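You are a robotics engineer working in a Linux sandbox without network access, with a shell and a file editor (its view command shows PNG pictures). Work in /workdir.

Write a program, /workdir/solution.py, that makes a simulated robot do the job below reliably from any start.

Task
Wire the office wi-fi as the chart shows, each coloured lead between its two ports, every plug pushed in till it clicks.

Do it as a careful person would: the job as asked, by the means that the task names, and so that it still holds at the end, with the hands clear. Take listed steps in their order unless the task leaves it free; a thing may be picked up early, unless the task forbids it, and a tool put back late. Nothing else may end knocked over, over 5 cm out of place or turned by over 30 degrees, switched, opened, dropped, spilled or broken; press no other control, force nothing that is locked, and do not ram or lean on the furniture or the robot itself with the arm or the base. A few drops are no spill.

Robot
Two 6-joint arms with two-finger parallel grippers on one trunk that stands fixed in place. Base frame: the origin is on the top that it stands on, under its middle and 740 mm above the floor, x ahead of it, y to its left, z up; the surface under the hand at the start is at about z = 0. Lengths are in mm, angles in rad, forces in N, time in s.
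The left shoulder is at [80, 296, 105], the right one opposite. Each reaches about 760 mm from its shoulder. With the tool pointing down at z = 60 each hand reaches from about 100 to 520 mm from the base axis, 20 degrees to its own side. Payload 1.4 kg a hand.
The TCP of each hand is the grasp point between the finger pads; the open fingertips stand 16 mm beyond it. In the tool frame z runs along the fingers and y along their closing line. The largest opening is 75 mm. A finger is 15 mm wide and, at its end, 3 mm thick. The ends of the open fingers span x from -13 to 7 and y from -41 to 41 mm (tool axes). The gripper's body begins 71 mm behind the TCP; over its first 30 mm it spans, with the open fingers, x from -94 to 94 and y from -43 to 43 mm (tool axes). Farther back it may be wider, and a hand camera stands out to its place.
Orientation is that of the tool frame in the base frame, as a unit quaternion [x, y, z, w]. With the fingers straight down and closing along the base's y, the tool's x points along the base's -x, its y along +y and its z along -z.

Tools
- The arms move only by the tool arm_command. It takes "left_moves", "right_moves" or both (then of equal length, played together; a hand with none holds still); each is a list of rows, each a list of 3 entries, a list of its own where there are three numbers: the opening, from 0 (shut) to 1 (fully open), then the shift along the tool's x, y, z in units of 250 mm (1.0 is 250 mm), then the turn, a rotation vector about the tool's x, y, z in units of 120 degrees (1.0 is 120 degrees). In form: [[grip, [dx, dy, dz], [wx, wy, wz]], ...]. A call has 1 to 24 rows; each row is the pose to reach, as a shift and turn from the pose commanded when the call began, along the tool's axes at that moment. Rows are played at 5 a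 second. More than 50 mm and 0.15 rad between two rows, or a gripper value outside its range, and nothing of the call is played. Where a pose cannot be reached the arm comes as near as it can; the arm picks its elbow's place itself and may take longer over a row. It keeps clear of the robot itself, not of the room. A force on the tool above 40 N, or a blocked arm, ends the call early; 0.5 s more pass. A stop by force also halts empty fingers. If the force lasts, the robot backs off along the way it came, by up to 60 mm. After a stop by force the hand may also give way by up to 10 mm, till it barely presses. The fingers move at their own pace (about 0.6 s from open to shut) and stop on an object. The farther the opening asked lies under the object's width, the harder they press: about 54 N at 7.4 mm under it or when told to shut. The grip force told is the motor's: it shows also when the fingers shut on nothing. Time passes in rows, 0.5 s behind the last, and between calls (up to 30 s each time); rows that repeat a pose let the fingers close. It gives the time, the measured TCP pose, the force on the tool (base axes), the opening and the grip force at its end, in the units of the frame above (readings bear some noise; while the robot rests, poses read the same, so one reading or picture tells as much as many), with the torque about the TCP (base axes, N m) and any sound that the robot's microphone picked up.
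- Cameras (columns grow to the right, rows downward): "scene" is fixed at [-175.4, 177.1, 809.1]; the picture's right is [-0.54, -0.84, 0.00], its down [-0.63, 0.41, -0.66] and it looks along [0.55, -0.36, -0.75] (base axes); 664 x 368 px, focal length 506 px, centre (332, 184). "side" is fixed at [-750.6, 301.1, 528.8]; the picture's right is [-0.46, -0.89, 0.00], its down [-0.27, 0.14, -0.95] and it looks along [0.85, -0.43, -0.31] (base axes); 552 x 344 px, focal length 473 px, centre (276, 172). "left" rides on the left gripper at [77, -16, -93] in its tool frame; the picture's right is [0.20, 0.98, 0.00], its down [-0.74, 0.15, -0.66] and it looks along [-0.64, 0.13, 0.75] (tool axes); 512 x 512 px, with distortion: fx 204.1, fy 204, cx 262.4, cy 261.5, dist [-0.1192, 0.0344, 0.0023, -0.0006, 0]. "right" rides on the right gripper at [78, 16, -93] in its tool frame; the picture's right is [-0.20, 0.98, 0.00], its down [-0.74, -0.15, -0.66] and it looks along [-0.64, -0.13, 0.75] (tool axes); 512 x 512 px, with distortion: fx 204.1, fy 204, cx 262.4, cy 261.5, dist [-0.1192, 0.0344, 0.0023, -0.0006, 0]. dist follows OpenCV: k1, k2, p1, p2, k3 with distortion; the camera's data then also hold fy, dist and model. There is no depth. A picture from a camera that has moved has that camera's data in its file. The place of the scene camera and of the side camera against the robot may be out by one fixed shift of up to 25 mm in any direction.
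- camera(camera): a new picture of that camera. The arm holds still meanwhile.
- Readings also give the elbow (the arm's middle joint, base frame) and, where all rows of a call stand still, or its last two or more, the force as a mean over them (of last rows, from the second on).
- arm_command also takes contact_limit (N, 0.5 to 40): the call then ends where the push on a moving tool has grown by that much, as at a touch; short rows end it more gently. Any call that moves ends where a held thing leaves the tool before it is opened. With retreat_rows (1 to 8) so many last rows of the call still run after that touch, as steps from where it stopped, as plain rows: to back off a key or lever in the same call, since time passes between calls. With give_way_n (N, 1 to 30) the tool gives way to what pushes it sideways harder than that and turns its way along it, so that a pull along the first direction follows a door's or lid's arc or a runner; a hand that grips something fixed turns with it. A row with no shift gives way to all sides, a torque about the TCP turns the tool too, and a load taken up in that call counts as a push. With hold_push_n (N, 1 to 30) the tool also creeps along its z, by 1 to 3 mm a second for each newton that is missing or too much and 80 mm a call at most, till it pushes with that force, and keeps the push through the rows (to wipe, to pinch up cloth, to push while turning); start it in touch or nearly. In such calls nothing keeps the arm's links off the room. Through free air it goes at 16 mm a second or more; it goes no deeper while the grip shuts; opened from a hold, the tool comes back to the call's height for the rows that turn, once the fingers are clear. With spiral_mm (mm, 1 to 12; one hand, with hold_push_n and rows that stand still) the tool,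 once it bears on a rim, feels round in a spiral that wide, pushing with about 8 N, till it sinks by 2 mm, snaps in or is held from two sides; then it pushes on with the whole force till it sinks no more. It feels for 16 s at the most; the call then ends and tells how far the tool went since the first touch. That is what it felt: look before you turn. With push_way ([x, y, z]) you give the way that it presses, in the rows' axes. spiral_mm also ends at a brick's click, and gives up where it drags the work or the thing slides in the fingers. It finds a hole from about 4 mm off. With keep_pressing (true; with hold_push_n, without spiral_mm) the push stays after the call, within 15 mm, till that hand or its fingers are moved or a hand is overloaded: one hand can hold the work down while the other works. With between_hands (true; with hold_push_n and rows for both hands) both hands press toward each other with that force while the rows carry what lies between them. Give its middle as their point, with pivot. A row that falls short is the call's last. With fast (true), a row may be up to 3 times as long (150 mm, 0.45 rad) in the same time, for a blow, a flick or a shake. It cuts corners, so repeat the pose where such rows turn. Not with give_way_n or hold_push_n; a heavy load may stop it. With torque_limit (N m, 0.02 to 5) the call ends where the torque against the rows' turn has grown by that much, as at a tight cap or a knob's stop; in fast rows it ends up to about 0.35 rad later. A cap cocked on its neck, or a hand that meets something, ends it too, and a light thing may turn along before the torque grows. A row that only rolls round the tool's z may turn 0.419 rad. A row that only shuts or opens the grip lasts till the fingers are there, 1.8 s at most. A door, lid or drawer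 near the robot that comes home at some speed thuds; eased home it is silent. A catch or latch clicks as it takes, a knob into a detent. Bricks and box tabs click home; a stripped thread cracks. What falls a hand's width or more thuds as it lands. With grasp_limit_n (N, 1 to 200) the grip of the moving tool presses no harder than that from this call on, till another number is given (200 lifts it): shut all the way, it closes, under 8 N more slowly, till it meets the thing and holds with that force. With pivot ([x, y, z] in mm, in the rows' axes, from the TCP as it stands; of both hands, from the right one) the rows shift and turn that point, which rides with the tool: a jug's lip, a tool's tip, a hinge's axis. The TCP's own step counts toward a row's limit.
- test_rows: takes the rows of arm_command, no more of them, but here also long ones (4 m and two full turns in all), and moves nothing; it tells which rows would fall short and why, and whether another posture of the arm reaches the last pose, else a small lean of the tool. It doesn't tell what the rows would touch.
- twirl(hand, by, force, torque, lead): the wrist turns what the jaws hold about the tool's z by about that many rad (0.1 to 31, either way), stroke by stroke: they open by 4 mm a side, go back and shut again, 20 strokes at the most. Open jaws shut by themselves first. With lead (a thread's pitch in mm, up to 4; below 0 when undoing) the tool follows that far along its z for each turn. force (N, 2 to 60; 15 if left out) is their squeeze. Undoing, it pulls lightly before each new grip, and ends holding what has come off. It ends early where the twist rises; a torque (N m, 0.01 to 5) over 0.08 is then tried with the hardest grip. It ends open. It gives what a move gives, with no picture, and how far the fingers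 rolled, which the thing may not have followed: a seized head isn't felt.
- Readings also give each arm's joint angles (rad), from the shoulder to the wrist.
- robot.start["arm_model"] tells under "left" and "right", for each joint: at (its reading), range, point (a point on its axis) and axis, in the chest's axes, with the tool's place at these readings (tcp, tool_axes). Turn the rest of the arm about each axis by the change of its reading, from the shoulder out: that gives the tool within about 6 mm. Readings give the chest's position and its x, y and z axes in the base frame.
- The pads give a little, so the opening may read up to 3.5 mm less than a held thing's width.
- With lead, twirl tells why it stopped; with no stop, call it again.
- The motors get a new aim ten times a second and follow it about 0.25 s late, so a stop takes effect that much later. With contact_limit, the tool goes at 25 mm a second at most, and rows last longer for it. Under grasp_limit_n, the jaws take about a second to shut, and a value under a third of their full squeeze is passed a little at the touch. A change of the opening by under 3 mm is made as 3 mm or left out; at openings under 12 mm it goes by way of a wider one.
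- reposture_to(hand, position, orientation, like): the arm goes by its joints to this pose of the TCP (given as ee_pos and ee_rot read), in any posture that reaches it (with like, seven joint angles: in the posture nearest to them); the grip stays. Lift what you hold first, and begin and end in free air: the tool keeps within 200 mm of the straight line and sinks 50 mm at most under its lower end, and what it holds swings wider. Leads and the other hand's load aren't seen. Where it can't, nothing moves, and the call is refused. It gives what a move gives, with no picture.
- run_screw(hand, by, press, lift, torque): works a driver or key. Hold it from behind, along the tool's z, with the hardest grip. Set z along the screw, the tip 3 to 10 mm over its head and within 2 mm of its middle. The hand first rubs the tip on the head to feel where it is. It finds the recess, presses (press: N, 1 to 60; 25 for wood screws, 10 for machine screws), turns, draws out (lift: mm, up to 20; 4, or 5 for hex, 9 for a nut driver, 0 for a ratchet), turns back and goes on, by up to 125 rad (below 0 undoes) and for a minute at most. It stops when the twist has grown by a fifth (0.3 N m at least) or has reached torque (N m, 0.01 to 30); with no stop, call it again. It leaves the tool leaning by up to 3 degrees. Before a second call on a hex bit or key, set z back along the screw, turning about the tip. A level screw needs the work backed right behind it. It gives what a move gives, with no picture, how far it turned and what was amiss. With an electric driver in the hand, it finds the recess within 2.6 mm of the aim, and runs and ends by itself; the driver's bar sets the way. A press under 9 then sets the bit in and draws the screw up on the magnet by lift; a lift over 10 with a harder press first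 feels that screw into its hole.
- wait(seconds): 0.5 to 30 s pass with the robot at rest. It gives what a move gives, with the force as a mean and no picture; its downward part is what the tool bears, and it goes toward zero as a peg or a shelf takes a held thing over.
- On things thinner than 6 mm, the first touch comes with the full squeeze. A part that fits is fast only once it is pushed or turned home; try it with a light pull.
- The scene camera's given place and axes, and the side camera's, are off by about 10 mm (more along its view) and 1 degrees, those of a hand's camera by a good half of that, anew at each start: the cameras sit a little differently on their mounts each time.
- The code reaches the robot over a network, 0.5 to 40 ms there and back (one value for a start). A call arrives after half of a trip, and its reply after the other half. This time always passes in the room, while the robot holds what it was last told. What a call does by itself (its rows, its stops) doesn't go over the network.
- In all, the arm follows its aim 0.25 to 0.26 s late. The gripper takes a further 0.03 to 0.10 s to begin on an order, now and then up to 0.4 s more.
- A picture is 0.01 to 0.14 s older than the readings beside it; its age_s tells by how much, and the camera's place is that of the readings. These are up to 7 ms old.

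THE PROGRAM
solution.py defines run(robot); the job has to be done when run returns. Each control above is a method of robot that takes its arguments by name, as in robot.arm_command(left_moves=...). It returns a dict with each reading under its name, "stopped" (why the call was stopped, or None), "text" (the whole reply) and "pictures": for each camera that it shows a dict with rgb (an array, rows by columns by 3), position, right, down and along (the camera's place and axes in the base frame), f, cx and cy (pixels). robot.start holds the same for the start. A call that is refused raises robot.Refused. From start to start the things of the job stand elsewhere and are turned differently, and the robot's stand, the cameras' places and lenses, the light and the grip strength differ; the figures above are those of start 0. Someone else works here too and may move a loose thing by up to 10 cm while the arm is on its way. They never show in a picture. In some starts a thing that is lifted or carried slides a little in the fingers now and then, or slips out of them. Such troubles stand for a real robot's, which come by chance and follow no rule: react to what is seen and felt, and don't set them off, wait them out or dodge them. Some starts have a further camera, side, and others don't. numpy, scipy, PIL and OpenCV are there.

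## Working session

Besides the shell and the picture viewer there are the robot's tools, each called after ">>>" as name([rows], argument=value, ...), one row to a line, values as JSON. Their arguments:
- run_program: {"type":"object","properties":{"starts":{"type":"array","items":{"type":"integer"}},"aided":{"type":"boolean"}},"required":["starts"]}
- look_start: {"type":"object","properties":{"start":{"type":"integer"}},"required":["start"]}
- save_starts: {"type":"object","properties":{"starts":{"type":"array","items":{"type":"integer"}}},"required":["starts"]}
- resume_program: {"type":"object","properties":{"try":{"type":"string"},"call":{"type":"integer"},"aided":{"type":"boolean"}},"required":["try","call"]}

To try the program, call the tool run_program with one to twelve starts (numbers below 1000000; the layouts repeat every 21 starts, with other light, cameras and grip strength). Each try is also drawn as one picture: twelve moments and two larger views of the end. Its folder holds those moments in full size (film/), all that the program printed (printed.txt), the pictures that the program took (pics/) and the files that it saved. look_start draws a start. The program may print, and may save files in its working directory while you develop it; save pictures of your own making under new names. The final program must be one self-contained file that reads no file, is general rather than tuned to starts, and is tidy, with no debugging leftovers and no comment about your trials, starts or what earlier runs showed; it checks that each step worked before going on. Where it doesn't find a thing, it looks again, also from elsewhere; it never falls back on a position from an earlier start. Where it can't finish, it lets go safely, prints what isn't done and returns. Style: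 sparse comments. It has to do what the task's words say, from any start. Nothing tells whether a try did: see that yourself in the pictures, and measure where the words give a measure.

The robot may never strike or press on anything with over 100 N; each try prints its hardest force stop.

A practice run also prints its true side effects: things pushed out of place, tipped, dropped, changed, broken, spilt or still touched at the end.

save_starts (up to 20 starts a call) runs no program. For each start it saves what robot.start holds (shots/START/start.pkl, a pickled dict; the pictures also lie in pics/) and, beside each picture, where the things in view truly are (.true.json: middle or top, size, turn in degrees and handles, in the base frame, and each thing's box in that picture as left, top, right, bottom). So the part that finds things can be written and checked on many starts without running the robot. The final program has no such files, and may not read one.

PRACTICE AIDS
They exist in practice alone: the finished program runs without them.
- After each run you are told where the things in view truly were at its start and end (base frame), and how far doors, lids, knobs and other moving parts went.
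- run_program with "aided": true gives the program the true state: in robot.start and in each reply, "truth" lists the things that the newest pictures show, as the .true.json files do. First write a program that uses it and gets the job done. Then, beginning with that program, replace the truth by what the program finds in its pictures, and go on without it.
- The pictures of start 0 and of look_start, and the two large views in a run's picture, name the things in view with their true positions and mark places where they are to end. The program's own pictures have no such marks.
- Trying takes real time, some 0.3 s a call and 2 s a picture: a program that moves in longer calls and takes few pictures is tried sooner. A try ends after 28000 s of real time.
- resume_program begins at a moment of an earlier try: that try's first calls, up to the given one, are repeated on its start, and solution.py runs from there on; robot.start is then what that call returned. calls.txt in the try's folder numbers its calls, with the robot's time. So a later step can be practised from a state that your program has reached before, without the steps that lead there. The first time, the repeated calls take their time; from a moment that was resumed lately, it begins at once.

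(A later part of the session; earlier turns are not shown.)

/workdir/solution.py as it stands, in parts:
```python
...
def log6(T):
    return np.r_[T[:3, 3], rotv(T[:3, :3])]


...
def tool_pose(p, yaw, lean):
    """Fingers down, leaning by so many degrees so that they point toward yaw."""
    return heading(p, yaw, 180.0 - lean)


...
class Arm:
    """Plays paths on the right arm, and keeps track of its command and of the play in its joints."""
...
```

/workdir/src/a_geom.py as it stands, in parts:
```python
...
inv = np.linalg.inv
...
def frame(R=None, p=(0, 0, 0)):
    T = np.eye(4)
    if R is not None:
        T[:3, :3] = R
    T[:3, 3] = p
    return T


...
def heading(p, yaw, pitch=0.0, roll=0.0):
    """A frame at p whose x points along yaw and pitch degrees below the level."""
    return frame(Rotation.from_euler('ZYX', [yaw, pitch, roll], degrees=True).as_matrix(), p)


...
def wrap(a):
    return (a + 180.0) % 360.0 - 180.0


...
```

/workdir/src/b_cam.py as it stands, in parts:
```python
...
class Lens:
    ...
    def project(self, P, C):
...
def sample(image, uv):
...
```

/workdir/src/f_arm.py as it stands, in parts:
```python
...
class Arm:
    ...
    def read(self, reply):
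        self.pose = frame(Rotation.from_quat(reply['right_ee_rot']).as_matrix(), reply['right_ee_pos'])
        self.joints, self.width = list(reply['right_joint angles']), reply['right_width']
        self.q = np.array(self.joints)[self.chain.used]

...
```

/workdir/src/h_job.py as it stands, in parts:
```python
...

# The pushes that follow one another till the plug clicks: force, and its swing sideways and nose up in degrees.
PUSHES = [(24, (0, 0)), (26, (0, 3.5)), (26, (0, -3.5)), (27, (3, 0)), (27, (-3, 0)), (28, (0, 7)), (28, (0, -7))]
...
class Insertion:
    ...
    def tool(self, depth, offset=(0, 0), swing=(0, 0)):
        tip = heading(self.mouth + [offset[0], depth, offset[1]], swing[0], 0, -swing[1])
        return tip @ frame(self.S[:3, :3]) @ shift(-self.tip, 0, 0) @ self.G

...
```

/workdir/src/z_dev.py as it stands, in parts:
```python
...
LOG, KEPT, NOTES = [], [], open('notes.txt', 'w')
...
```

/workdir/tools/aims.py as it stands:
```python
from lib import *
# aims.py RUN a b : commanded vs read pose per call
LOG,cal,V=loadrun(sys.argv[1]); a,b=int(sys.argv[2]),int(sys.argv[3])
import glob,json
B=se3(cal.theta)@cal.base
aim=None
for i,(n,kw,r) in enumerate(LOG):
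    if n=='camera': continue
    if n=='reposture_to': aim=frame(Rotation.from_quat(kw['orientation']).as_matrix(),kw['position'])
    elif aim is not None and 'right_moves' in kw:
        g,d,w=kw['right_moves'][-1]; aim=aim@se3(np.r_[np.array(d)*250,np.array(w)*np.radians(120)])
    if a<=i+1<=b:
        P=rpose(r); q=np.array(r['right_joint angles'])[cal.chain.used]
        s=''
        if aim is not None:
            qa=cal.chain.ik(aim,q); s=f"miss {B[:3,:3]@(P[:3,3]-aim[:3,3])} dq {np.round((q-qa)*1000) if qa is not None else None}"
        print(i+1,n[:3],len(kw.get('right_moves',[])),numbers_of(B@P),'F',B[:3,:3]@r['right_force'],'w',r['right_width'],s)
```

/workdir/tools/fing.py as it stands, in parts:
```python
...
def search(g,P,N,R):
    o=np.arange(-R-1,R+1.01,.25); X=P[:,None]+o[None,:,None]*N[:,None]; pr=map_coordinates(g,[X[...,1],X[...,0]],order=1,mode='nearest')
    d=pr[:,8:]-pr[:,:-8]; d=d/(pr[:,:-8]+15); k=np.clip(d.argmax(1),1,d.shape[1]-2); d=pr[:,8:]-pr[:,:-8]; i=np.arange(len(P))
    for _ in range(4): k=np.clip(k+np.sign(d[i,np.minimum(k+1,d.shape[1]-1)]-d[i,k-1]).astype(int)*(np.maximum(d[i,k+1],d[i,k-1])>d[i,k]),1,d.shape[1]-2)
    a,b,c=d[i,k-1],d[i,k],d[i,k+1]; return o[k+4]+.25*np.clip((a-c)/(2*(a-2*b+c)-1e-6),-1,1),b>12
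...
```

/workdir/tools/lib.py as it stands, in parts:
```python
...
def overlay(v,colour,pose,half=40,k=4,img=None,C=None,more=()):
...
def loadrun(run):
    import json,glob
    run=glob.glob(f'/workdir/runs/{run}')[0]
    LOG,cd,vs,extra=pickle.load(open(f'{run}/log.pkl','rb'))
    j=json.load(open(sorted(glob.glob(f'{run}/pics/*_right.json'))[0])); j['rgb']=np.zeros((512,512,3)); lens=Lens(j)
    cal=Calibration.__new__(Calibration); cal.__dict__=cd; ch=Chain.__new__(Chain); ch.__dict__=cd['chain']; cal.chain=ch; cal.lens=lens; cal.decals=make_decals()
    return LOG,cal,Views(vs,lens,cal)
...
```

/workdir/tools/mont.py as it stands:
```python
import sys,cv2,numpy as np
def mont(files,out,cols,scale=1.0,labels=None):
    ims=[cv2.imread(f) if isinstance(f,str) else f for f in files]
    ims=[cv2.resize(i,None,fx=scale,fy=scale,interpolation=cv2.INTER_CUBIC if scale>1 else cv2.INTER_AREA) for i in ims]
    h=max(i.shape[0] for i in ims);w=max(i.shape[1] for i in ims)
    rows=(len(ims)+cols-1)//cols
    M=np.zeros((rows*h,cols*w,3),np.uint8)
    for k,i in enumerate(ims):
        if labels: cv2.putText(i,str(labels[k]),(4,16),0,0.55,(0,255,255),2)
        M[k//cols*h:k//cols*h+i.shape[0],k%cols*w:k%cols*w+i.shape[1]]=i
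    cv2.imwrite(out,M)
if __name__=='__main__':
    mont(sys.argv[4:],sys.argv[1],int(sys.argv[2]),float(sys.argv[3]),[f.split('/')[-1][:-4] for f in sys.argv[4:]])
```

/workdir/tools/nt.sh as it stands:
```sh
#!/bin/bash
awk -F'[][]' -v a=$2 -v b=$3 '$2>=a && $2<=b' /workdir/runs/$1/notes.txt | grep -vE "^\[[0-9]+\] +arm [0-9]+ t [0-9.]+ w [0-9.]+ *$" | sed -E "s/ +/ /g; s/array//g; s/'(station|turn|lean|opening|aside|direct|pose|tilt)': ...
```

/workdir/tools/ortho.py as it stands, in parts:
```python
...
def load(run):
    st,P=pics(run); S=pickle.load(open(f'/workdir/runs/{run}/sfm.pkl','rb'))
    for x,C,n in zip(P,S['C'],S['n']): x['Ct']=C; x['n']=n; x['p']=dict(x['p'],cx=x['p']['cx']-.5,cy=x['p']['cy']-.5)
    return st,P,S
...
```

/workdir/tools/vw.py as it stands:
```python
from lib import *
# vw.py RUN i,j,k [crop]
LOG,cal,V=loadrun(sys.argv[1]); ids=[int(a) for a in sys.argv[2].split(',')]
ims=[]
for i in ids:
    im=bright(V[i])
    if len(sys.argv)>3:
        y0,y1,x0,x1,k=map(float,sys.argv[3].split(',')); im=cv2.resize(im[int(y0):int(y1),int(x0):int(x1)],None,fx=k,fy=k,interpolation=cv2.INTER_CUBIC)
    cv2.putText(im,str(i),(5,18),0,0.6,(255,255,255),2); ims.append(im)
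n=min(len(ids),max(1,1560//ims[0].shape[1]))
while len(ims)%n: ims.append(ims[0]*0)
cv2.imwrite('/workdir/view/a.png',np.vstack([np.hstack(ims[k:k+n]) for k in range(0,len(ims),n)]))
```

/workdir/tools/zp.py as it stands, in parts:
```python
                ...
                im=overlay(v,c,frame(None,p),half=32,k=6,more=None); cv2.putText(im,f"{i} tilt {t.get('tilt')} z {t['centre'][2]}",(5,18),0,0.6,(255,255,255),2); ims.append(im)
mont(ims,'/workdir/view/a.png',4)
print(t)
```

```bash
cd /workdir/tools; cat > zh.py <<'E'
from lib import *
# zh.py run:i,j run:k ... zoom on held plug
ims=[]
for a in sys.argv[1:]:
    run,ids=a.split(':'); LOG,cal,V=loadrun(run)
    for i in map(int,ids.split(',')):
        v=V[i]; c,G=v.held; P=v.tool@inv(G)
        reg=v.rgb[195:290,225:310]; v.rgb=v.rgb*min(200/np.percentile(reg,97),3)
        im=overlay(v,c,P,half=38,k=5)
        cv2.putText(im,f'{run[4:]} {i}',(5,18),0,0.6,(255,255,255),2); ims.append(im)
mont(ims,'/workdir/view/a.png',4)
E
python zh.py 011_start4:72,79,89,84,13,48,36,43 011_start3:54,37 011_start1:43,28; cd ..; tools/nt.sh 011_start4 303 330 | grep tip | cut -c1-70 | paste - - ; tools/nt.sh 011_start4 43 63 | grep tip | cut -c1-70 | paste - -
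```

```text
[305] tip [ 0.86 -5.85 -0.3 ] ang [-0.21 0.02 -0.25]	[307] tip [-1.55 3.6 -1.61] ang [0.18 0.93 0.64]
[308] tip [-0.18 -4.87 -1.04] ang [ 0.1 0.19 -0.19]	[309] tip [-1.6 3.74 -1.58] ang [0.01 0.66 0.71]
[310] tip [-1.07 -5.05 0.3 ] ang [ 0.1 -0.07 0.26]	[313] tip [-1.24 3.1 -1.99] ang [-0.1 0.33 0.42]
[314] tip [-0.23 -4.72 -1.08] ang [-0.12 0.27 -0.03]	[315] tip [-1.31 2.92 -1.91] ang [0.09 0.47 0.59]
[316] tip [-0.59 -5.86 0.49] ang [ 0.21 -0.31 0.24]	[318] tip [-0.14 3.15 -1.87] ang [-0.19 0.76 0.24]
[319] tip [-0.21 -5.02 -1.12] ang [-0.12 0.17 0.01]	[321] tip [-1.21 3.63 -1.95] ang [-0.02 0.78 -0.04]
[322] tip [ 0.9 1.39 -1.89] ang [ 0.1 -0.8 -0.16]	[323] tip [ -2.67 -11.32 3.62] ang [0.3 0.67 0. ]
[324] tip [ 0.61 -5.27 -0.93] ang [-0.03 0.2 -0.12]	[327] tip [-0.44 -4.33 -0.17] ang [-0.56 1.95 0.31]
[328] tip [-0.48 -5.24 0.41] ang [-0.27 -0.1 0.12]	[329] tip [-0.55 2.68 -2.35] ang [0.07 0.56 0.64]
[330] tip [ 0.03 -6.89 0.08] ang [ 0.31 0.3 -0.08]	
[43] tip [ 0.33 -5.93 -1.03] ang [-0.18 0.1 0.03]	[45] tip [ 0.12 -0.43 -1.86] ang [-0.4 0.73 -0.24]
[46] tip [ 0.23 -5.32 -0.26] ang [ 0.06 -0.05 -0.23]	[47] tip [ 0.42 -1.04 -2.1 ] ang [-0.31 1.01 0.12]
[48] tip [ 0.56 -4.66 0.78] ang [-0.16 -0.06 0.17]	[50] tip [ 0.59 -0.53 -2.06] ang [-0.25 1.09 -0.01]
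[51] tip [ 0.1 -5.36 -0.97] ang [ 0.18 0.22 -0.02]	[52] tip [ 0.52 -0.63 -2.11] ang [-0.75 0.88 -0.03]
[53] tip [ 0.79 -5.19 0.08] ang [-0.43 -0.13 0.13]	[55] tip [ 0.64 -0.38 -1.74] ang [-0.21 1.17 -0.14]
[56] tip [ 0.55 -4.77 0.36] ang [ 0.36 0.05 -0.09]	[57] tip [ 0.52 0.1 -1.94] ang [-0.57 0.44 0.16]
[58] tip [ 0.41 -4.81 -0.61] ang [-0.27 0.03 0.3 ]	[60] tip [ 0.65 -1.27 -1.58] ang [-0.79 1.07 -0.59]
[61] tip [ 0.27 -5.65 0.26] ang [-0.02 0.15 -0.13]	[62] tip [ 1.34 -2.22 -3.9 ] ang [-1.14 1.2 0.13]
[63] tip [ 0.75 -12.14 -3.31] ang [-0.6 0.36 0.05]	
```

View /workdir/view/a.png

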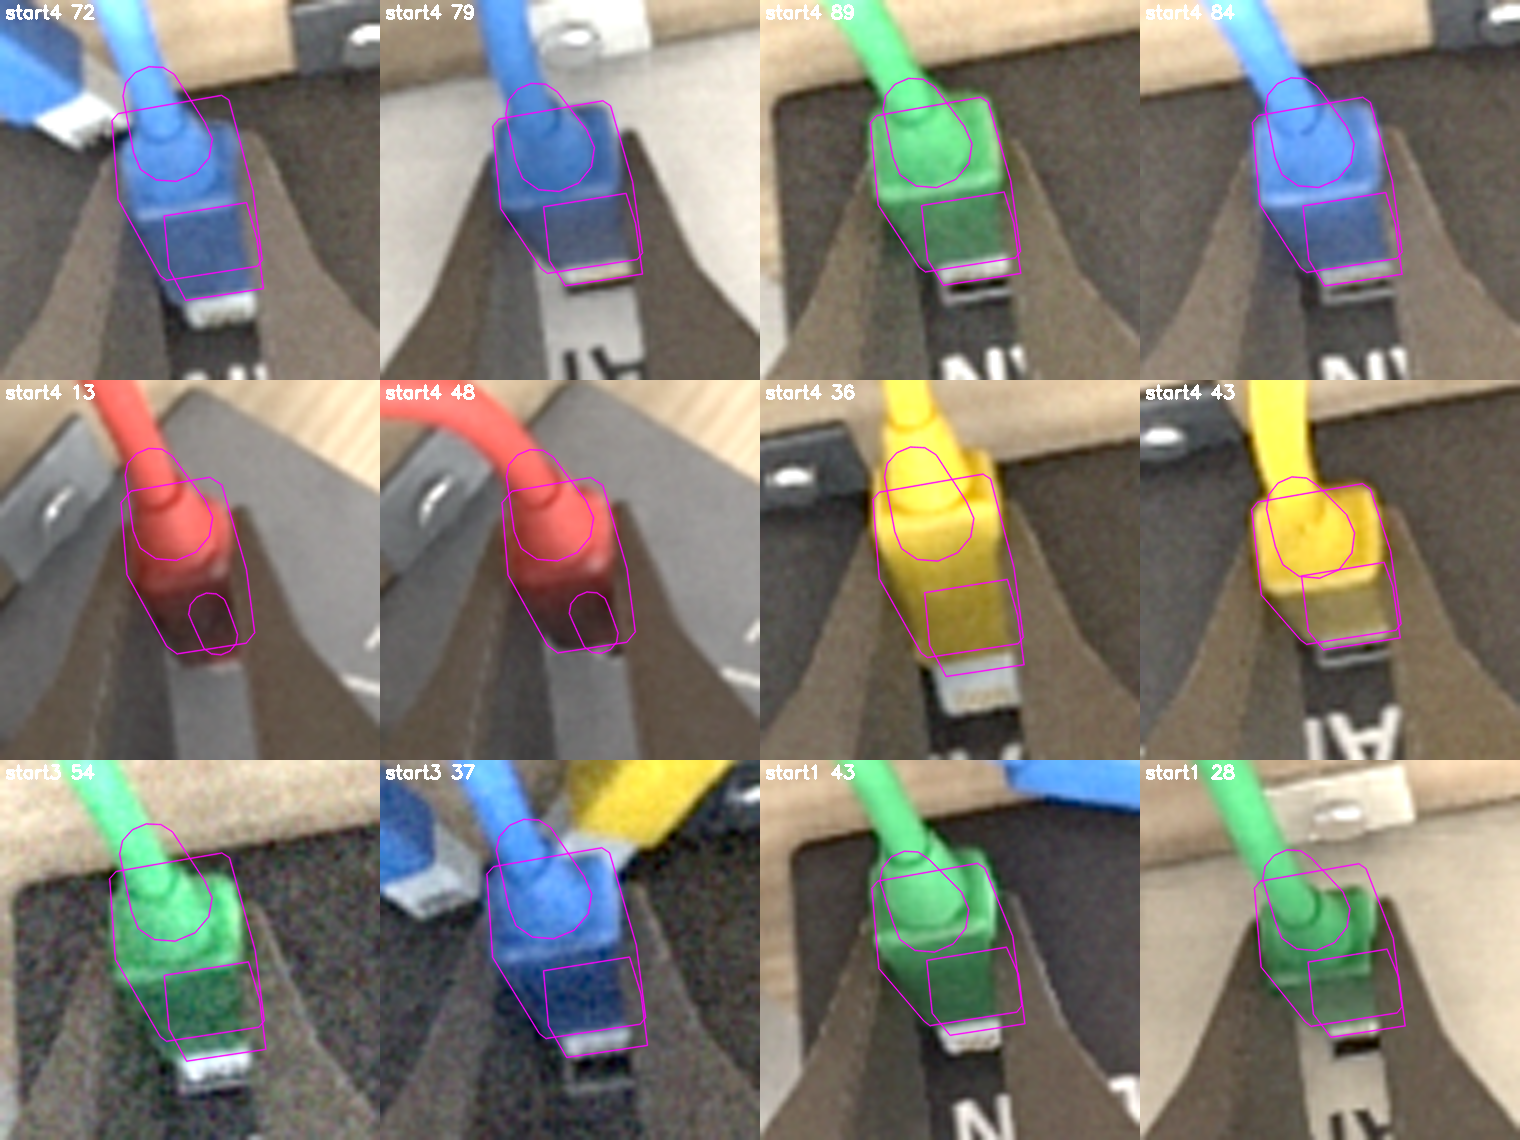

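View /workdir/runs/011_start5/film.png

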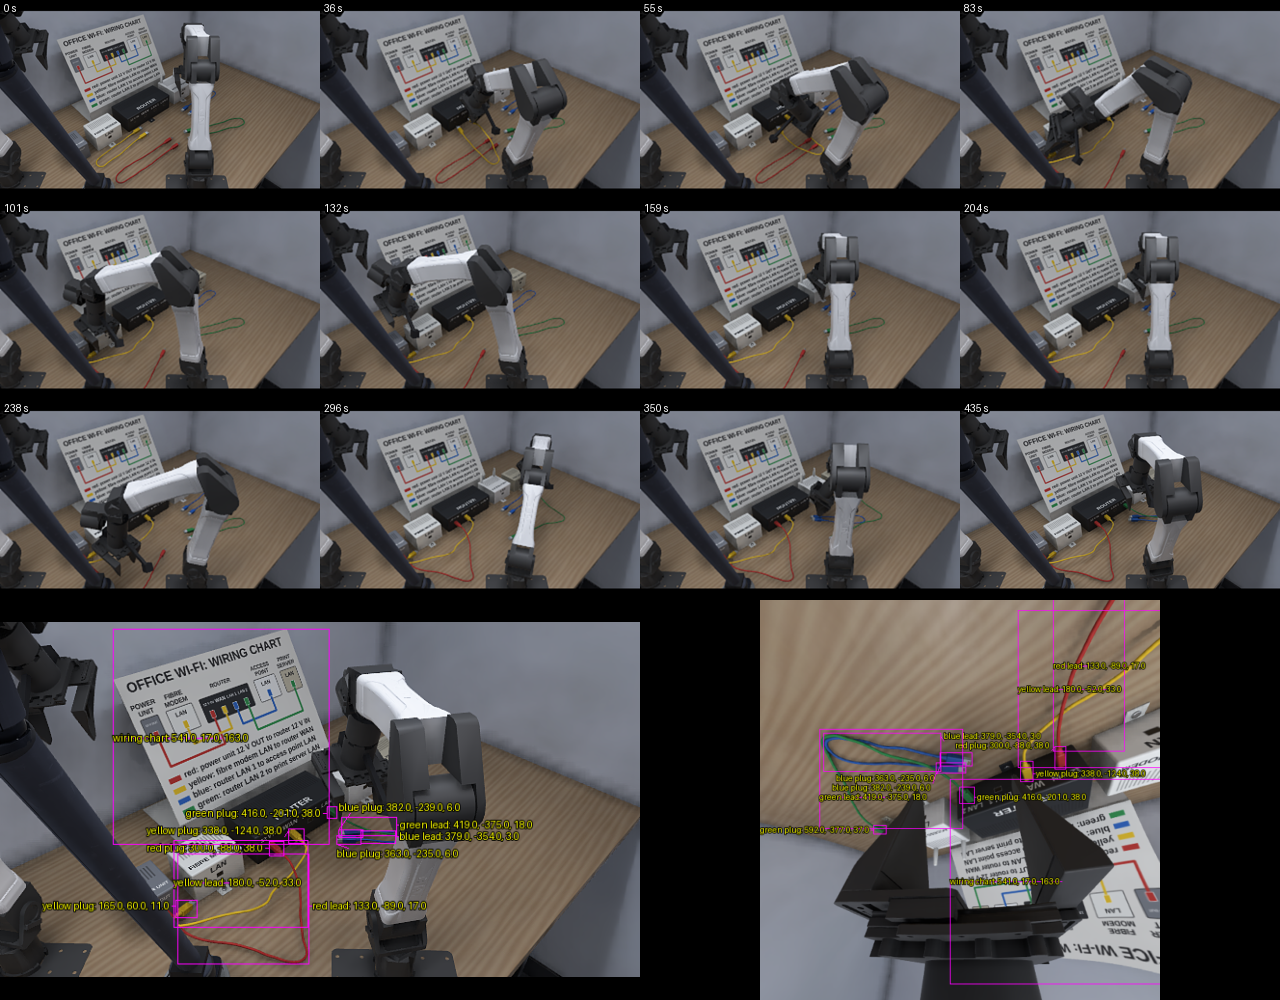

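```bash
cd /workdir; sed -i 's/its swing sideways and nose up in degrees/its swing sideways and nose down in degrees/' src/h_job.py; tools/nt.sh 011_start5 11 30 200 | grep -E "found|option|refit"; cd tools; python vw.py 011_start5 5,10,15,16,17,18
```

```text
[13] found yellow near [-89.17 -35.32] [([ 0.01, -89.12, -16.9 , 6.32, 2.91]), ([ 0.03, -88.55, -55.02, 6.53, 0.99])]
[13] option [-89.12 -16.9 6.32] 3 fibre modem LAN 0.45 {True, 0, 8, 29, 10, 25.636363636363637, -2, 0}
[13] option [-88.55 -55.02 6.53] 1 router WAN 0.0 {True, 0, 0, 33, 0, 28.0, 0, 0}
[15] refit [-88.96 -54.95 6.5 ] [ 1.14 -0.1 1.63] doubt 0.06
[30] found red near [ -37.13 -158.96] [([ 0.05, -38.37, -177.43, 3.38, -3.09]), ([ 0.06, -36.76, -138.78, 3.12, -2.7 ])]
[30] option [ -36.76 -138.78 3.12] -3 power unit 12 V OUT 0.01 {True, 0, 0, 33, 0, 28.0, 0, 0}
[30] option [ -38.37 -177.43 3.38] -3 router 12 V IN 0.02 {True, 0, 0, 33, 0, 28.0, 0, 0}
```

View /workdir/view/a.png

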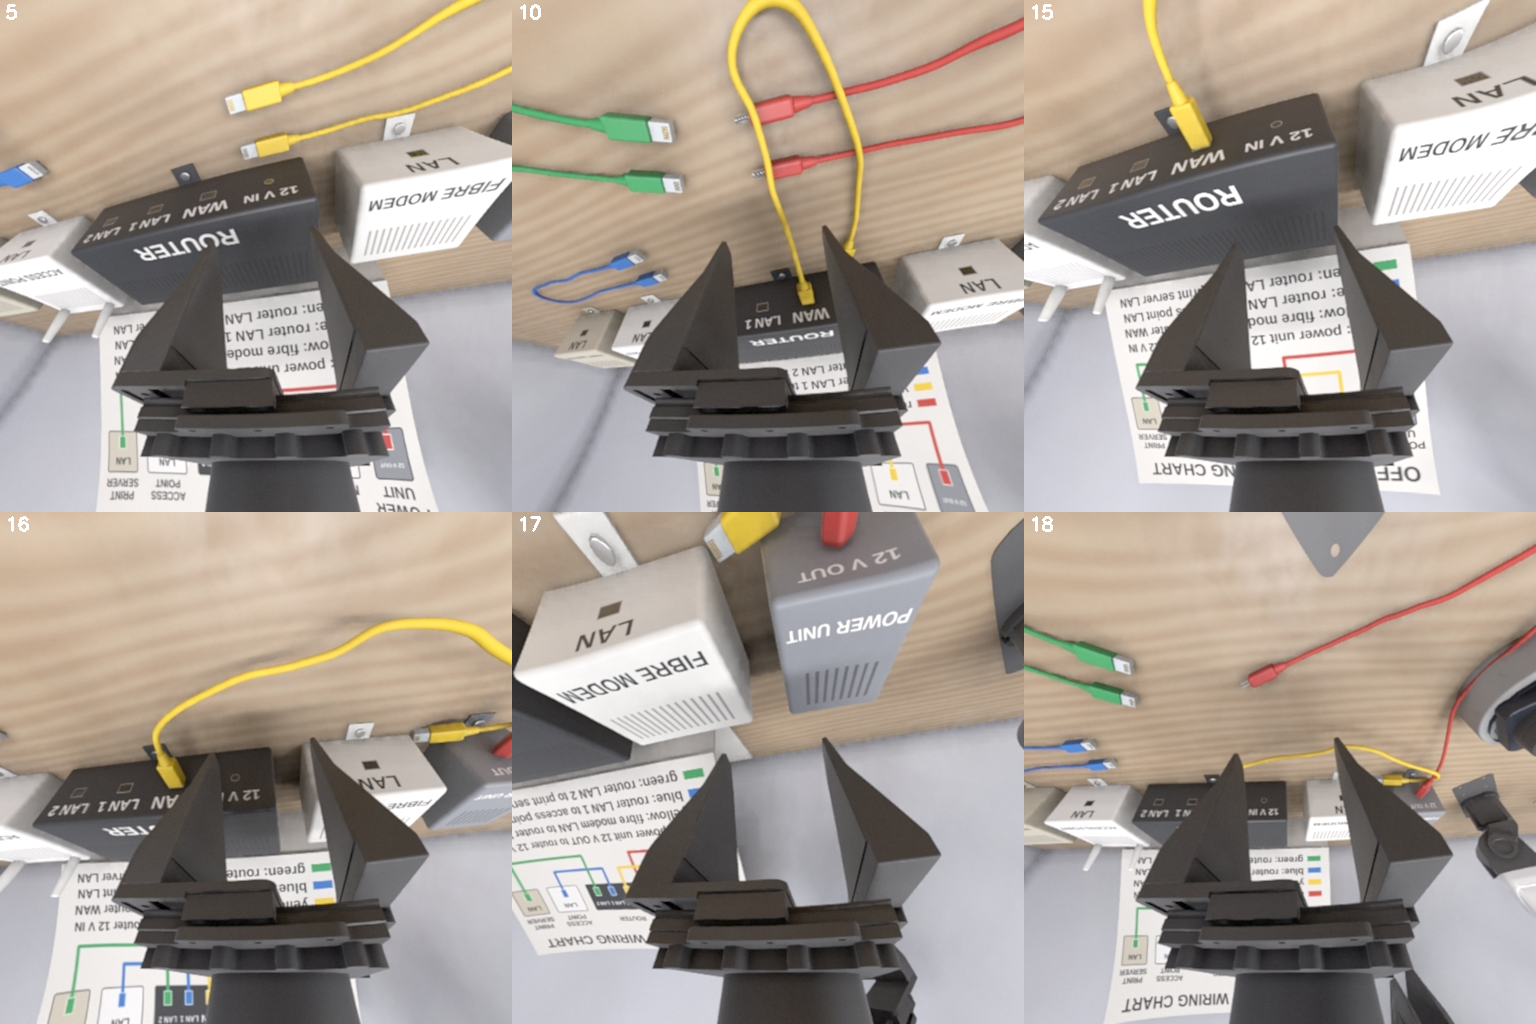

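```bash
cd /workdir; ls shots | tr '\n' ' '; ls shots/3 shots/3/pics; cd tools; python - <<'E'
from lib import *
import json,glob
R=heading((0,0,0),45)[:2,:2]
ims=[]
for s in range(21):
    out={}
    for f in glob.glob(f'/workdir/shots/{s}/pics/*.true.json'):
        d=json.load(open(f)); d=d if isinstance(d,list) else d.get('things',d)
        for t in d:
            if 'plug' in t['name']:
                p=R@(np.array(t['centre'][:2])-[367.5,-133.5]); out[(t['name'][0],*np.round(p).astype(int))]=int(wrap(t['yaw']+135))
    print(s,' '.join(f'{k[0]}({k[1]},{k[2]},{v})' for k,v in sorted(out.items())))
    f=glob.glob(f'/workdir/shots/{s}/pics/*_scene.png')[0]; j=json.load(open(f[:-4]+'.json')); im=cv2.imread(f); j['rgb']=im; L=Lens(j)
    C=frame(np.array([j['right'],j['down'],j['along']]).T,j['position'])
    x,y=np.meshgrid(np.arange(-400,400,2.07),np.arange(30,-300,-2.07)); P=np.dstack([x,y])@R+[367.5,-133.5]
    o=sample(im,L.project(np.dstack([P,3+0*x]),C)); ims.append(np.uint8(np.clip(o/np.percentile(o,95),0,1)**.8*255))
mont(ims,'/workdir/view/a.png',4,labels=list(range(21)))
E
```

```text
0 1 10 11 12 13 14 15 16 17 18 19 2 20 21 22 23 24 25 26 27 28 29 3 30 31 32 33 34 35 36 37 38 39 4 5 6 7 8 9 shots/3:
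pics
start.pkl

shots/3/pics:
000_left.json
000_left.png
000_left.true.json
000_right.json
000_right.png
000_right.true.json
000_scene.json
000_scene.png
000_scene.true.json
000_side.json
000_side.png
000_side.true.json
0 b(80,-34,-145) b(103,-65,-145) g(-23,-102,152) g(-6,-69,152) r(-100,-190,-38) r(-78,-159,-35) y(-139,-59,31) y(-110,-69,44)
1 b(82,-26,-168) b(90,-64,-168) g(103,-181,164) g(114,-144,164) r(2,-134,13) r(11,-171,13) y(-127,-42,8) y(-122,-80,8)
2 b(58,-11,-176) b(60,-48,-176) g(173,-174,-179) g(173,-136,-179) r(-25,-228,-7) r(-21,-191,-7) y(-31,-77,13) y(-22,-115,13)
3 b(64,-12,-174) b(68,-50,-174) g(110,-141,-171) g(116,-179,-171) r(-4,-206,-29) r(5,-178,-28) y(-57,-66,7) y(-48,-45,-3)
4 b(60,-25,-171) b(65,-63,-171) g(68,-98,-174) g(72,-136,-174) r(-74,-183,-33) r(-60,-156,-37) y(-72,-67,34) y(-45,-94,36)
5 b(158,-56,-176) b(161,-94,-176) g(51,-197,156) g(66,-163,156) r(-37,-179,-3) r(-35,-141,-3) y(-86,-56,1) y(-86,-18,1)
6 b(93,-77,167) b(103,-41,164) g(157,-144,-156) g(168,-177,-159) r(-9,-212,-27) r(8,-178,-25) y(11,-111,-4) y(13,-83,-7)
7 b(110,-76,159) b(124,-41,159) g(52,-208,161) g(64,-173,161) r(-113,-203,-36) r(-91,-172,-36) y(-49,-75,35) y(-28,-106,35)
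8 b(103,-57,176) b(105,-20,176) g(78,-127,-180) g(78,-89,-180) r(-25,-184,-22) r(-10,-149,-22) y(-71,-64,45) y(-48,-95,46)
9 b(109,-54,175) b(112,-17,175) g(21,-138,167) g(30,-101,167) r(-76,-193,-28) r(-57,-141,-15) y(-98,-108,2) y(-86,-75,-1)
10 b(145,-88,171) b(151,-51,171) g(124,-189,159) g(138,-154,159) r(-33,-139,3) r(-32,-177,3) y(-120,-18,9) y(-113,-56,9)
11 b(166,-81,172) b(171,-43,172) g(100,-216,155) g(117,-181,155) r(-127,-181,-23) r(-112,-146,-23) y(-10,-129,-28) y(8,-95,-28)
12 b(62,-12,155) b(78,22,154) g(86,-138,-168) g(96,-175,-165) r(-111,-130,-22) r(-97,-95,-22) y(-49,-29,-33) y(-29,3,-33)
13 b(-1,-129,168) b(7,-93,168) g(107,-211,173) g(112,-173,173) r(-18,-204,-4) r(-16,-166,-4) y(-150,-54,-11) y(-143,-18,-11)
14 b(108,-65,145) b(136,-37,150) g(163,-190,-176) g(164,-151,-176) r(20,-204,-2) r(21,-166,-2) y(-15,-107,-3) y(-13,-70,-3)
15 b(82,-47,169) b(89,-11,170) g(98,-170,168) g(105,-133,168) r(-17,-223,-19) r(-4,-187,-19) y(0,-122,-10) y(6,-85,-10)
16 b(137,-100,176) b(140,-62,176) g(-3,-173,148) g(17,-141,148) r(-141,-173,-27) r(-123,-139,-27) y(-9,-96,-4) y(-6,-58,-4)
17 b(116,-42,-160) b(129,-77,-160) g(-24,-192,-145) g(-2,-222,-145) r(-129,-164,30) r(-110,-197,30) y(-53,-41,29) y(-35,-74,29)
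18 b(68,-88,172) b(69,-49,172) g(168,-162,-170) g(168,-124,-168) r(-28,-161,3) r(-26,-198,3) y(-131,-100,-16) y(-121,-64,-16)
19 b(142,-20,147) b(163,13,147) g(69,-154,162) g(81,-118,162) r(-42,-153,-28) r(-24,-120,-28) y(-112,-21,-24) y(-97,14,-24)
20 b(63,-47,-173) b(67,-85,-173) g(112,-174,161) g(124,-138,161) r(4,-170,4) r(6,-208,4) y(-156,-74,-12) y(-148,-36,-12)
```

View /workdir/view/a.png

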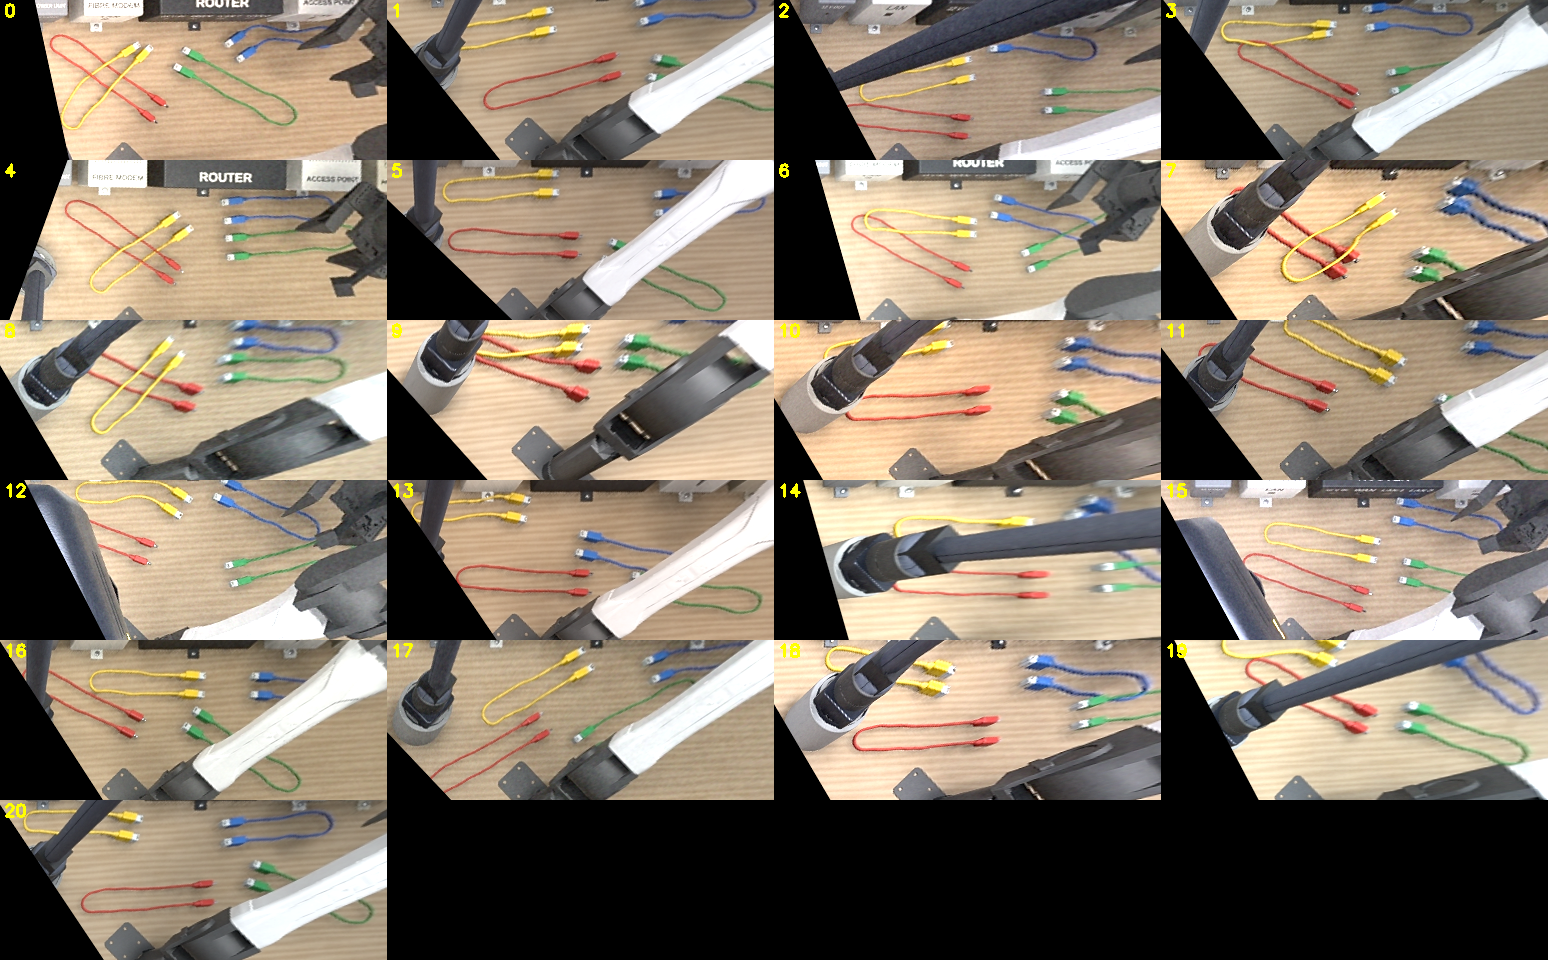

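```bash
cd /workdir/tools; cat > lay.py <<'E'
from lib import *
import glob,re
for run in sorted(glob.glob('/workdir/runs/'+sys.argv[1])):
    L=open(run+'/notes.txt').read().split('\n'); last=None; ref=None; pend={}
    for l in L:
        m=re.search(r'STEP (\w+)',l)
        if m: c=m[1]
        m=re.search(r'refit \[(.*?)\] \[(.*?)\]',l)
        if m: ref=np.r_[[float(x) for x in m[1].split()][:2],float(m[2].split()[0])]
        m=re.search(r'asked \[(.*?)\]',l)
        if m: ask=[round(float(x)) for x in m[1].split()]
        m=re.search(r' spot \[(.*?)\] yaw (\S+) swing (\S+) rests (\S+)',l)
        if m: pend[c]=(np.round(ref).astype(int),ask,np.array([round(float(x)) for x in m[1].split()]),int(m[2]),int(m[4]))
        m=re.search(r'found (\w+) near .*?\] (.*)',l)
        if m and m[1] in pend:
            F=[np.array([float(x) for x in s.split(',')]) for s in re.findall(r'\(\[(.*?)\]\)',m[2])]
            r,ask,s,y,rest=pend.pop(m[1])
            print(run[-7:],m[1][:3],'from',r,'grip',ask[0],ask[3],'to',s,int(wrap(y)),'predicted',int(wrap(rest)),'->',*[np.round(f[[1,2,4]]).astype(int) for f in F])
E
python lay.py '011*'
```

```text
_start0 yel from [-149  -48   22] grip -8 -16 to [-134  -63] 15 predicted 15 -> [-137  -60   16]
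_start0 yel from [-137  -59   16] grip -10 0 to [-137  -59] 16 predicted 16 -> [-139  -58   16]
_start0 yel from [-137  -56   17] grip -10 0 to [-137  -56] 17 predicted 17 -> [-139  -57   17]
_start0 blu from [  81  -33 -146] grip 25 180 to [ 216 -153] -44 predicted -74 -> [ 208 -162  -65] [ 125  -57 -158]
_start1 blu from [  90  -62 -169] grip 1 180 to [ 15 -62] 128 predicted 167 -> [ 58 -19 139] [ 16 -65 146]
_start1 gre from [ 118 -184  161] grip -4 180 to [178 -94] 123 predicted 123 -> [178 -93 129]
_start2 red from [ -32 -189   10] grip -9 0 to [-259  -85] 99 predicted 80 -> [-259  -80   96]
_start2 gre from [ 172 -136 -178] grip -4 180 to [ 52 -91] 112 predicted 151 -> [ 47 -92 157]
_start2 gre from [  61 -216  175] grip 15 180 to [  61 -126] 117 predicted 137 -> [  58 -134  160]
_start3 yel from [-33 -25  52] grip -46 0 to [ 12 -85] 25 predicted 25 -> [ 12 -28  52]
_start3 gre from [ 110 -142 -170] grip -4 180 to [ 35 -97] 116 predicted 155 -> [ 29 -99 158]
_start3 gre from [  46 -199  175] grip 15 180 to [  46 -109] 132 predicted 142 -> [  48 -143  171]
_start3 gre from [  46 -143  169] grip -22 0 to [ 31 -83] 137 predicted 147 -> [  28 -111  166]
_start4 red from [ -61 -155  -37] grip -8 16 to [-214  -85] 72 predicted 62 -> [-218  -67   62]
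_start4 red from [-217  -70   70] grip -8 16 to [-184  -70] 52 predicted 52 -> [-164  -21   98]
_start4 yel from [-101 -106   -3] grip -9 0 to [  2 -85] 79 predicted 79 -> [ 10 -76  45] [-126  -16   29]
_start4 gre from [  68  -98 -173] grip -4 180 to [ -7 -83] 121 predicted 160 -> [-12 -86 156]
_start4 gre from [-12 -86 157] grip -10 0 to [330 -85] 89 predicted 89 -> [329 -82  69]
_start4 blu from [  67  -62 -170] grip -8 -24 to [ 12 -85] 96 predicted 96 -> [  5 -74 103] [ 52 -43 103]
_start5 blu from [ 161  -55 -176] grip -4 180 to [ 86 -70] 112 predicted 160 -> [ 80 -85 125] [ 87 -70 140]
_start5 gre from [  55 -197  169] grip -4 180 to [  55 -137] 105 predicted 134 -> [  54 -143  160]
```

```bash
cd /workdir; tools/nt.sh 011_start5 46 60 200 | grep -E "found|view|travel"; sed -n 1,12p runs/011_start5/notes.txt | cut -c1-400 | tail -2; grep spots runs/011_start5/notes.txt | sed 's/array//g' | cut -c1-500
```

```text
[46] travel [-72.66 30.31 120. 88.26 20. 0. ] routes 2 wanted 10 spare 2.6
[48] view 15 marks 10 tool [-75.11 30.99 121.45 88.35 21.08 0.14] res [0.06 0.05 0.26]
[48] found yellow near [-89.12 -16.9 ] []
[48] travel [-108.3 -52.71 75. 95.15 10. -0. ] routes 1 wanted 10 spare 2.1
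[50] view 16 marks 8 tool [-108.99 -50.84 74.71 94.72 10.46 0.4 ] res [ 0.11 -0.26 -0.33]
[50] found yellow near [-120 -90] [([ 0.04, -285.99, -3.71, 10.01, 22.18]), ([ 0.22, -304.85, 1.66, 4.09, 1.44])]
[50] travel [-271.16 54.03 120. 90.08 32. 0. ] routes 2 wanted 10 spare 8.4
[52] view 17 marks 3 tool [-272.06 53.43 125.35 89.91 32.57 0.56] res [0.11 0.18 0.31]
[52] found yellow near [-285.99 -3.71] []
[52] travel [-111.69 -171.79 120. 100.34 10. -0. ] routes 1 wanted 10 spare 13.8
[54] view 18 marks 8 tool [-112.63 -170.91 121.18 100.54 10.99 -0.08] res [-0.01 -0.06 -0.21]
[54] found yellow near [-120 -210] [([ 0.07, -287.91, -1.16, 7.99, 11.19])]
[54] travel [-272.99 56.56 120. 90.13 32. 0. ] routes 1 wanted 10 spare 5.8
[56] view 19 marks 3 tool [-271.83 56.71 124.59 90.26 32.72 0.23] res [0.12 0.2 0.1 ]
[56] found yellow near [-287.91 -1.16] []
[56] travel [ 41.91 -57.59 75. 78.49 10. -0. ] routes 2 wanted 10 spare 8.3
[58] view 20 marks 10 tool [ 41.7 -57.49 74.58 78.6 10.79 -0.01] res [ 0.1 -0.12 0. ]
[58] found yellow near [ 20 -90] []
[58] travel [-247.64 -52.85 75. 94.17 10. 0. ] routes 2 wanted 10 spare 8.3
[60] view 21 marks 5 tool [-246.4 -51.5 78.31 93.95 11.06 0.19] res [ 0.1 -0.02 -0.07]
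[60] found yellow near [-260 -90] [([ 0.04, -283.54, -2.8 , 8.34, 11.46]), ([ 0.2 , 24.31, -50.31, 5.33, -105.27])]
[60] travel [-268.2 54.87 120. 89.66 32. 0. ] routes 2 wanted 10 spare 7.4
[13]     view 5 marks 11 tool [-73.05  -0.71 119.41  88.08  10.31  -0.14] res [ 0.25  0.3  -0.11]
[13]   found yellow near [-89.17 -35.32] [array([  0.01, -89.12, -16.9 ,   6.32,   2.91]), array([  0.03, -88.55, -55.02,   6.53,   0.99])]
[11] spots {'yellow': [([-88.04, -53.36]), ([-90.3 , -17.28])], 'red': [([ -36.28, -139.36]), ([ -37.98, -178.56])], 'blue': [([162.49, -91.26]), ([159.99, -52.89])], 'green': [([  51.68, -196.6 ]), ([  67.07, -161.73])]}
```

```bash
cd /workdir; tools/nt.sh 011_start3 45 60 200 | grep -E "found|view|travel|grip|option|OFF"; tools/nt.sh 011_start3 163 186 200 | grep -E "found|view|grip|option|OFF"; cd tools; python aims.py 011_start3 50 57; python vw.py 011_start3 15,16,17,18,46,47,49,50 40,400,70,460,1.0
```

```text
[45] travel [-35.43 -47.05 75. 82.58 10. 0. ] routes 1 wanted 6.1 spare 3.6
[47] view 15 marks 7 tool [-37.1 -47.17 75.59 82.4 10.73 -0.09] res [-0.14 0.07 -0.04]
[47] found yellow near [-50.43 -43.63] [([ 0.06, -32.99, -24.42, 6.26, 52.02])]
[47] option [-32.99 -24.42 6.26] 52 fibre modem LAN 0.75 {False, -36, 0, 35, 0, 28, 0, 0}
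[47] travel [-61.35 -60.75 50.37 52.02 35. 0. ] routes 2 wanted 10 spare 4.1
[49] view 16 marks 4 tool [-61.3 -60.78 52.8 51.98 34.87 0.3 ] res [ 0.15 0.29 -0.2 ]
[52] gripped [-46.48 -0.89 11.68 -0.14 35.25 -0.14] asked [-46.09 0. 12.27 -0. 35. 0. ] width 2.1
[53] view 17 marks 2 tool [-60.78 -62.27 17.84 51.6 35.23 -0.05] res [ 0.23 -0.12 -0.21]
[53] travel [ -30.17 -103.96 32.78 24.59 35.25 0. ] routes 1 wanted -3.7 spare 1.0
[54] OFF [-2.47 6.52 -3.77 -0.03 0. 0.02]
[57] travel [ 31.53 -53.29 75. 82.82 10. -0. ] routes 1 wanted 10 spare 4.7
[59] view 18 marks 10 tool [ 30.47 -53.11 75.31 82.58 10.35 -0.2 ] res [-0.31 0.11 0.01]
[59] found yellow near [ 12.09 -84.63] [([ 0. , 11.81, -28.31, 6.4 , 51.67])]
[59] option [ 11.81 -28.31 6.4 ] 52 fibre modem LAN 0.6 {True, 0, 24, 33, 10, 32.90909090909091, -2, 0}
[165] view 46 marks 7 tool [ 62.13 -77.1 74.4 87.69 9.99 0.15] res [-0.11 -0.06 -0.22]
[165] found green near [ 46.46 -109.48] [([ 0.08, 47.84, -143.19, 7.25, 171.44])]
[165] option [ 47.84 -143.19 7.25] 171 router LAN 2 0.59 {False, 19, 180, -15, 0, 28, 0, 0}
[167] view 47 marks 3 tool [ 34.31 -141.02 51.71 -8.18 -14.44 0.17] res [ 0.54 0.07 -0.1 ]
[173] view 48 marks 4 tool [ 64.72 -113.98 71.35 83.33 9.13 0.56] res [ 0.12 0.16 -0.04]
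[173] found green near [ 47.84 -143.19] [([ 0.05, 46.63, -142.76, 5.27, 168.93])]
[173] option [ 46.63 -142.76 5.27] 169 router LAN 2 0.62 {False, -21, 0, 0, 0, 28, 0, 0}
[175] view 49 marks 3 tool [ 67.01 -148.82 50.87 168.28 0.31 -0.12] res [-0.45 -0.01 0.06]
[178] gripped [-22.22 -2.07 12.54 0.19 -0.5 -0.24] asked [-21.7 0. 12.3 -0. 0. 0. ] width 12.7
[179] view 50 marks 3 tool [ 68.68 -146.2 17.39 169.31 2.4 -0.41] res [-0.54 -0.46 -0.43]
50 arm 5 [-52.56 -47.79  25.87  52.47  39.4   -0.35] F [ 1.06 -0.23  0.01] w 27.8 miss [0.53 0.44 1.89] dq [-5. -4. -7.  9. -8. -4.]
51 arm 1 [-53.23 -47.33  23.67  52.47  39.4   -0.35] F [-0.45 -0.58  1.59] w 27.8 miss [0.16 0.91 2.42] dq [-5. -3. -8.  8. -6. -3.]
52 arm 2 [-52.11 -48.75  22.87  52.38  39.62  -0.95] F [ 0.89 -1.23  0.9 ] w 2.1 miss [ 1.28 -0.51  1.62] dq [-2. -5. -2.  6.  5. -5.]
54 arm 7 [-24.11 -87.49  40.43  25.83  39.19   2.47] F [0.46 0.03 2.71] w 2.1 miss [-2.39  5.24  3.7 ] dq [  1.  -8.  -7. -10. -13.   2.]
55 arm 2 [-23.21 -86.89  25.65  25.56  39.22   2.44] F [-0.8   0.2   1.79] w 2.1 miss [-1.73  5.93  3.71] dq [ -1.  -7.  -6. -13. -13.   2.]
56 arm 2 [-22.64 -87.32  25.15  25.68  39.34   2.42] F [0.5  1.05 0.42] w 24.8 miss [-1.17  5.51  3.21] dq [ -4.  -7.  -3. -18. -13.  -3.]
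57 arm 3 [-22.42 -93.95  50.87  25.62  38.5    0.82] F [-0.35 -1.59 -2.13] w 25.1 miss [-0.95 -1.03 -2.75] dq [ -4.   1.   8.  -5. -12.  -3.]
```

View /workdir/view/a.png

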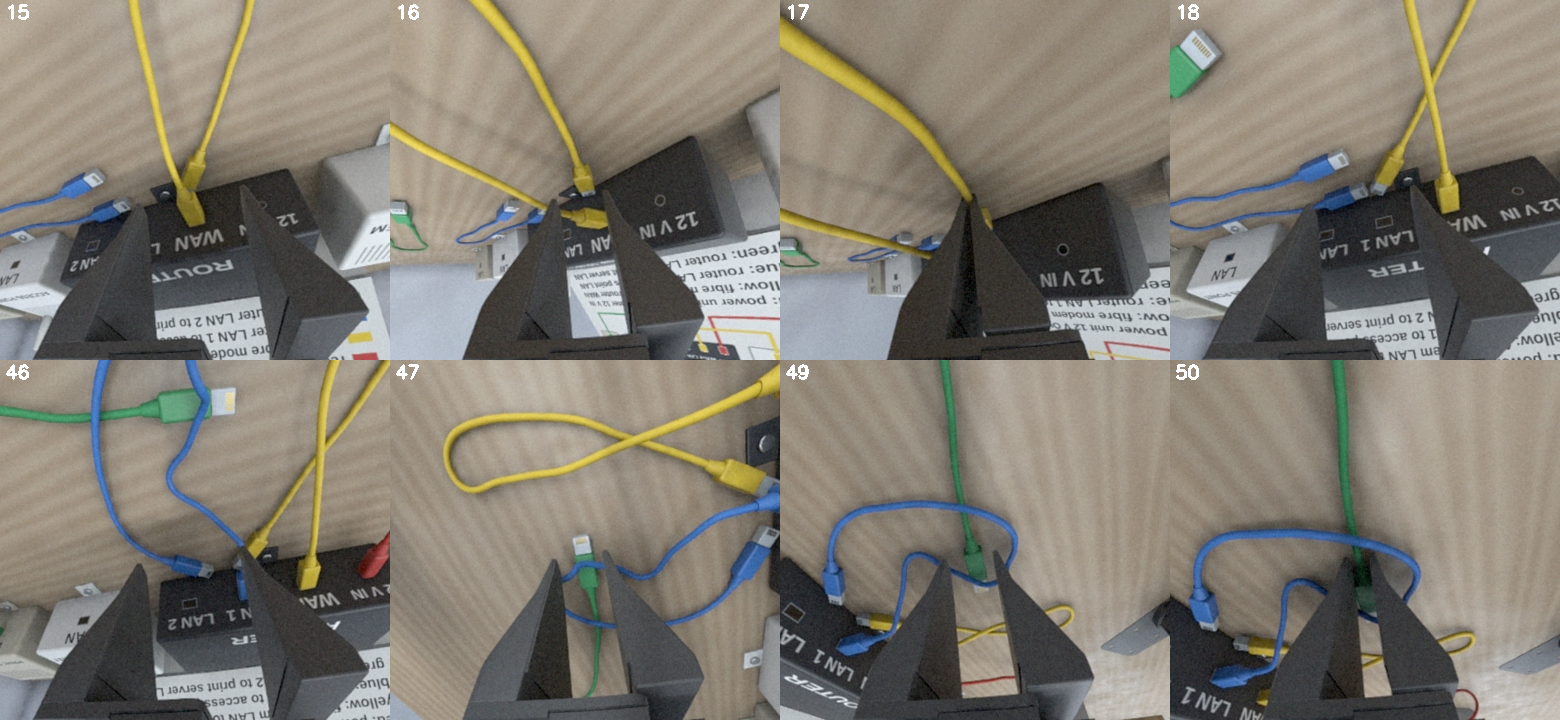

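```bash
cd /workdir; cat > src/y_probe.py <<'E'
import pickle
def run(robot):
    arm = Arm(robot); out = []
    c = arm.chain.points[0][:2]
    for az in (25, 60):
        for z in (18, 52, 85):
            for lean in (-15, 0, 20, 33):
                for swing in (-110, -80, -50, -20, 20, 50, 80, 110):
                    if az == 60 and (z == 85 or swing > 0): continue
                    rs = np.arange(250, 69, -12)
                    Ts = [tool_pose((*(c + r * np.array([np.cos(np.radians(az)), np.sin(np.radians(az))])), z), az + swing, lean) for r in rs]
                    steps = [log6(inv(arm.aim) @ T) for T in Ts]
                    rows = [[0.4, (d[:3] / 250).tolist(), (d[3:] / np.radians(120)).tolist()] for d in steps]
                    try: t = robot.test_rows(right_moves=rows)['text']
                    except robot.Refused as e: t = 'REFUSED ' + str(e)
                    out.append((az, z, lean, swing, rs, Ts, t))
    pickle.dump((out, arm.chain.__dict__), open('probe.pkl', 'wb'))
E
cd src; cat a_*.py b_*.py c_*.py d_*.py e_*.py f_*.py y_probe.py > ../solution.py
```

```text
(no output)
```

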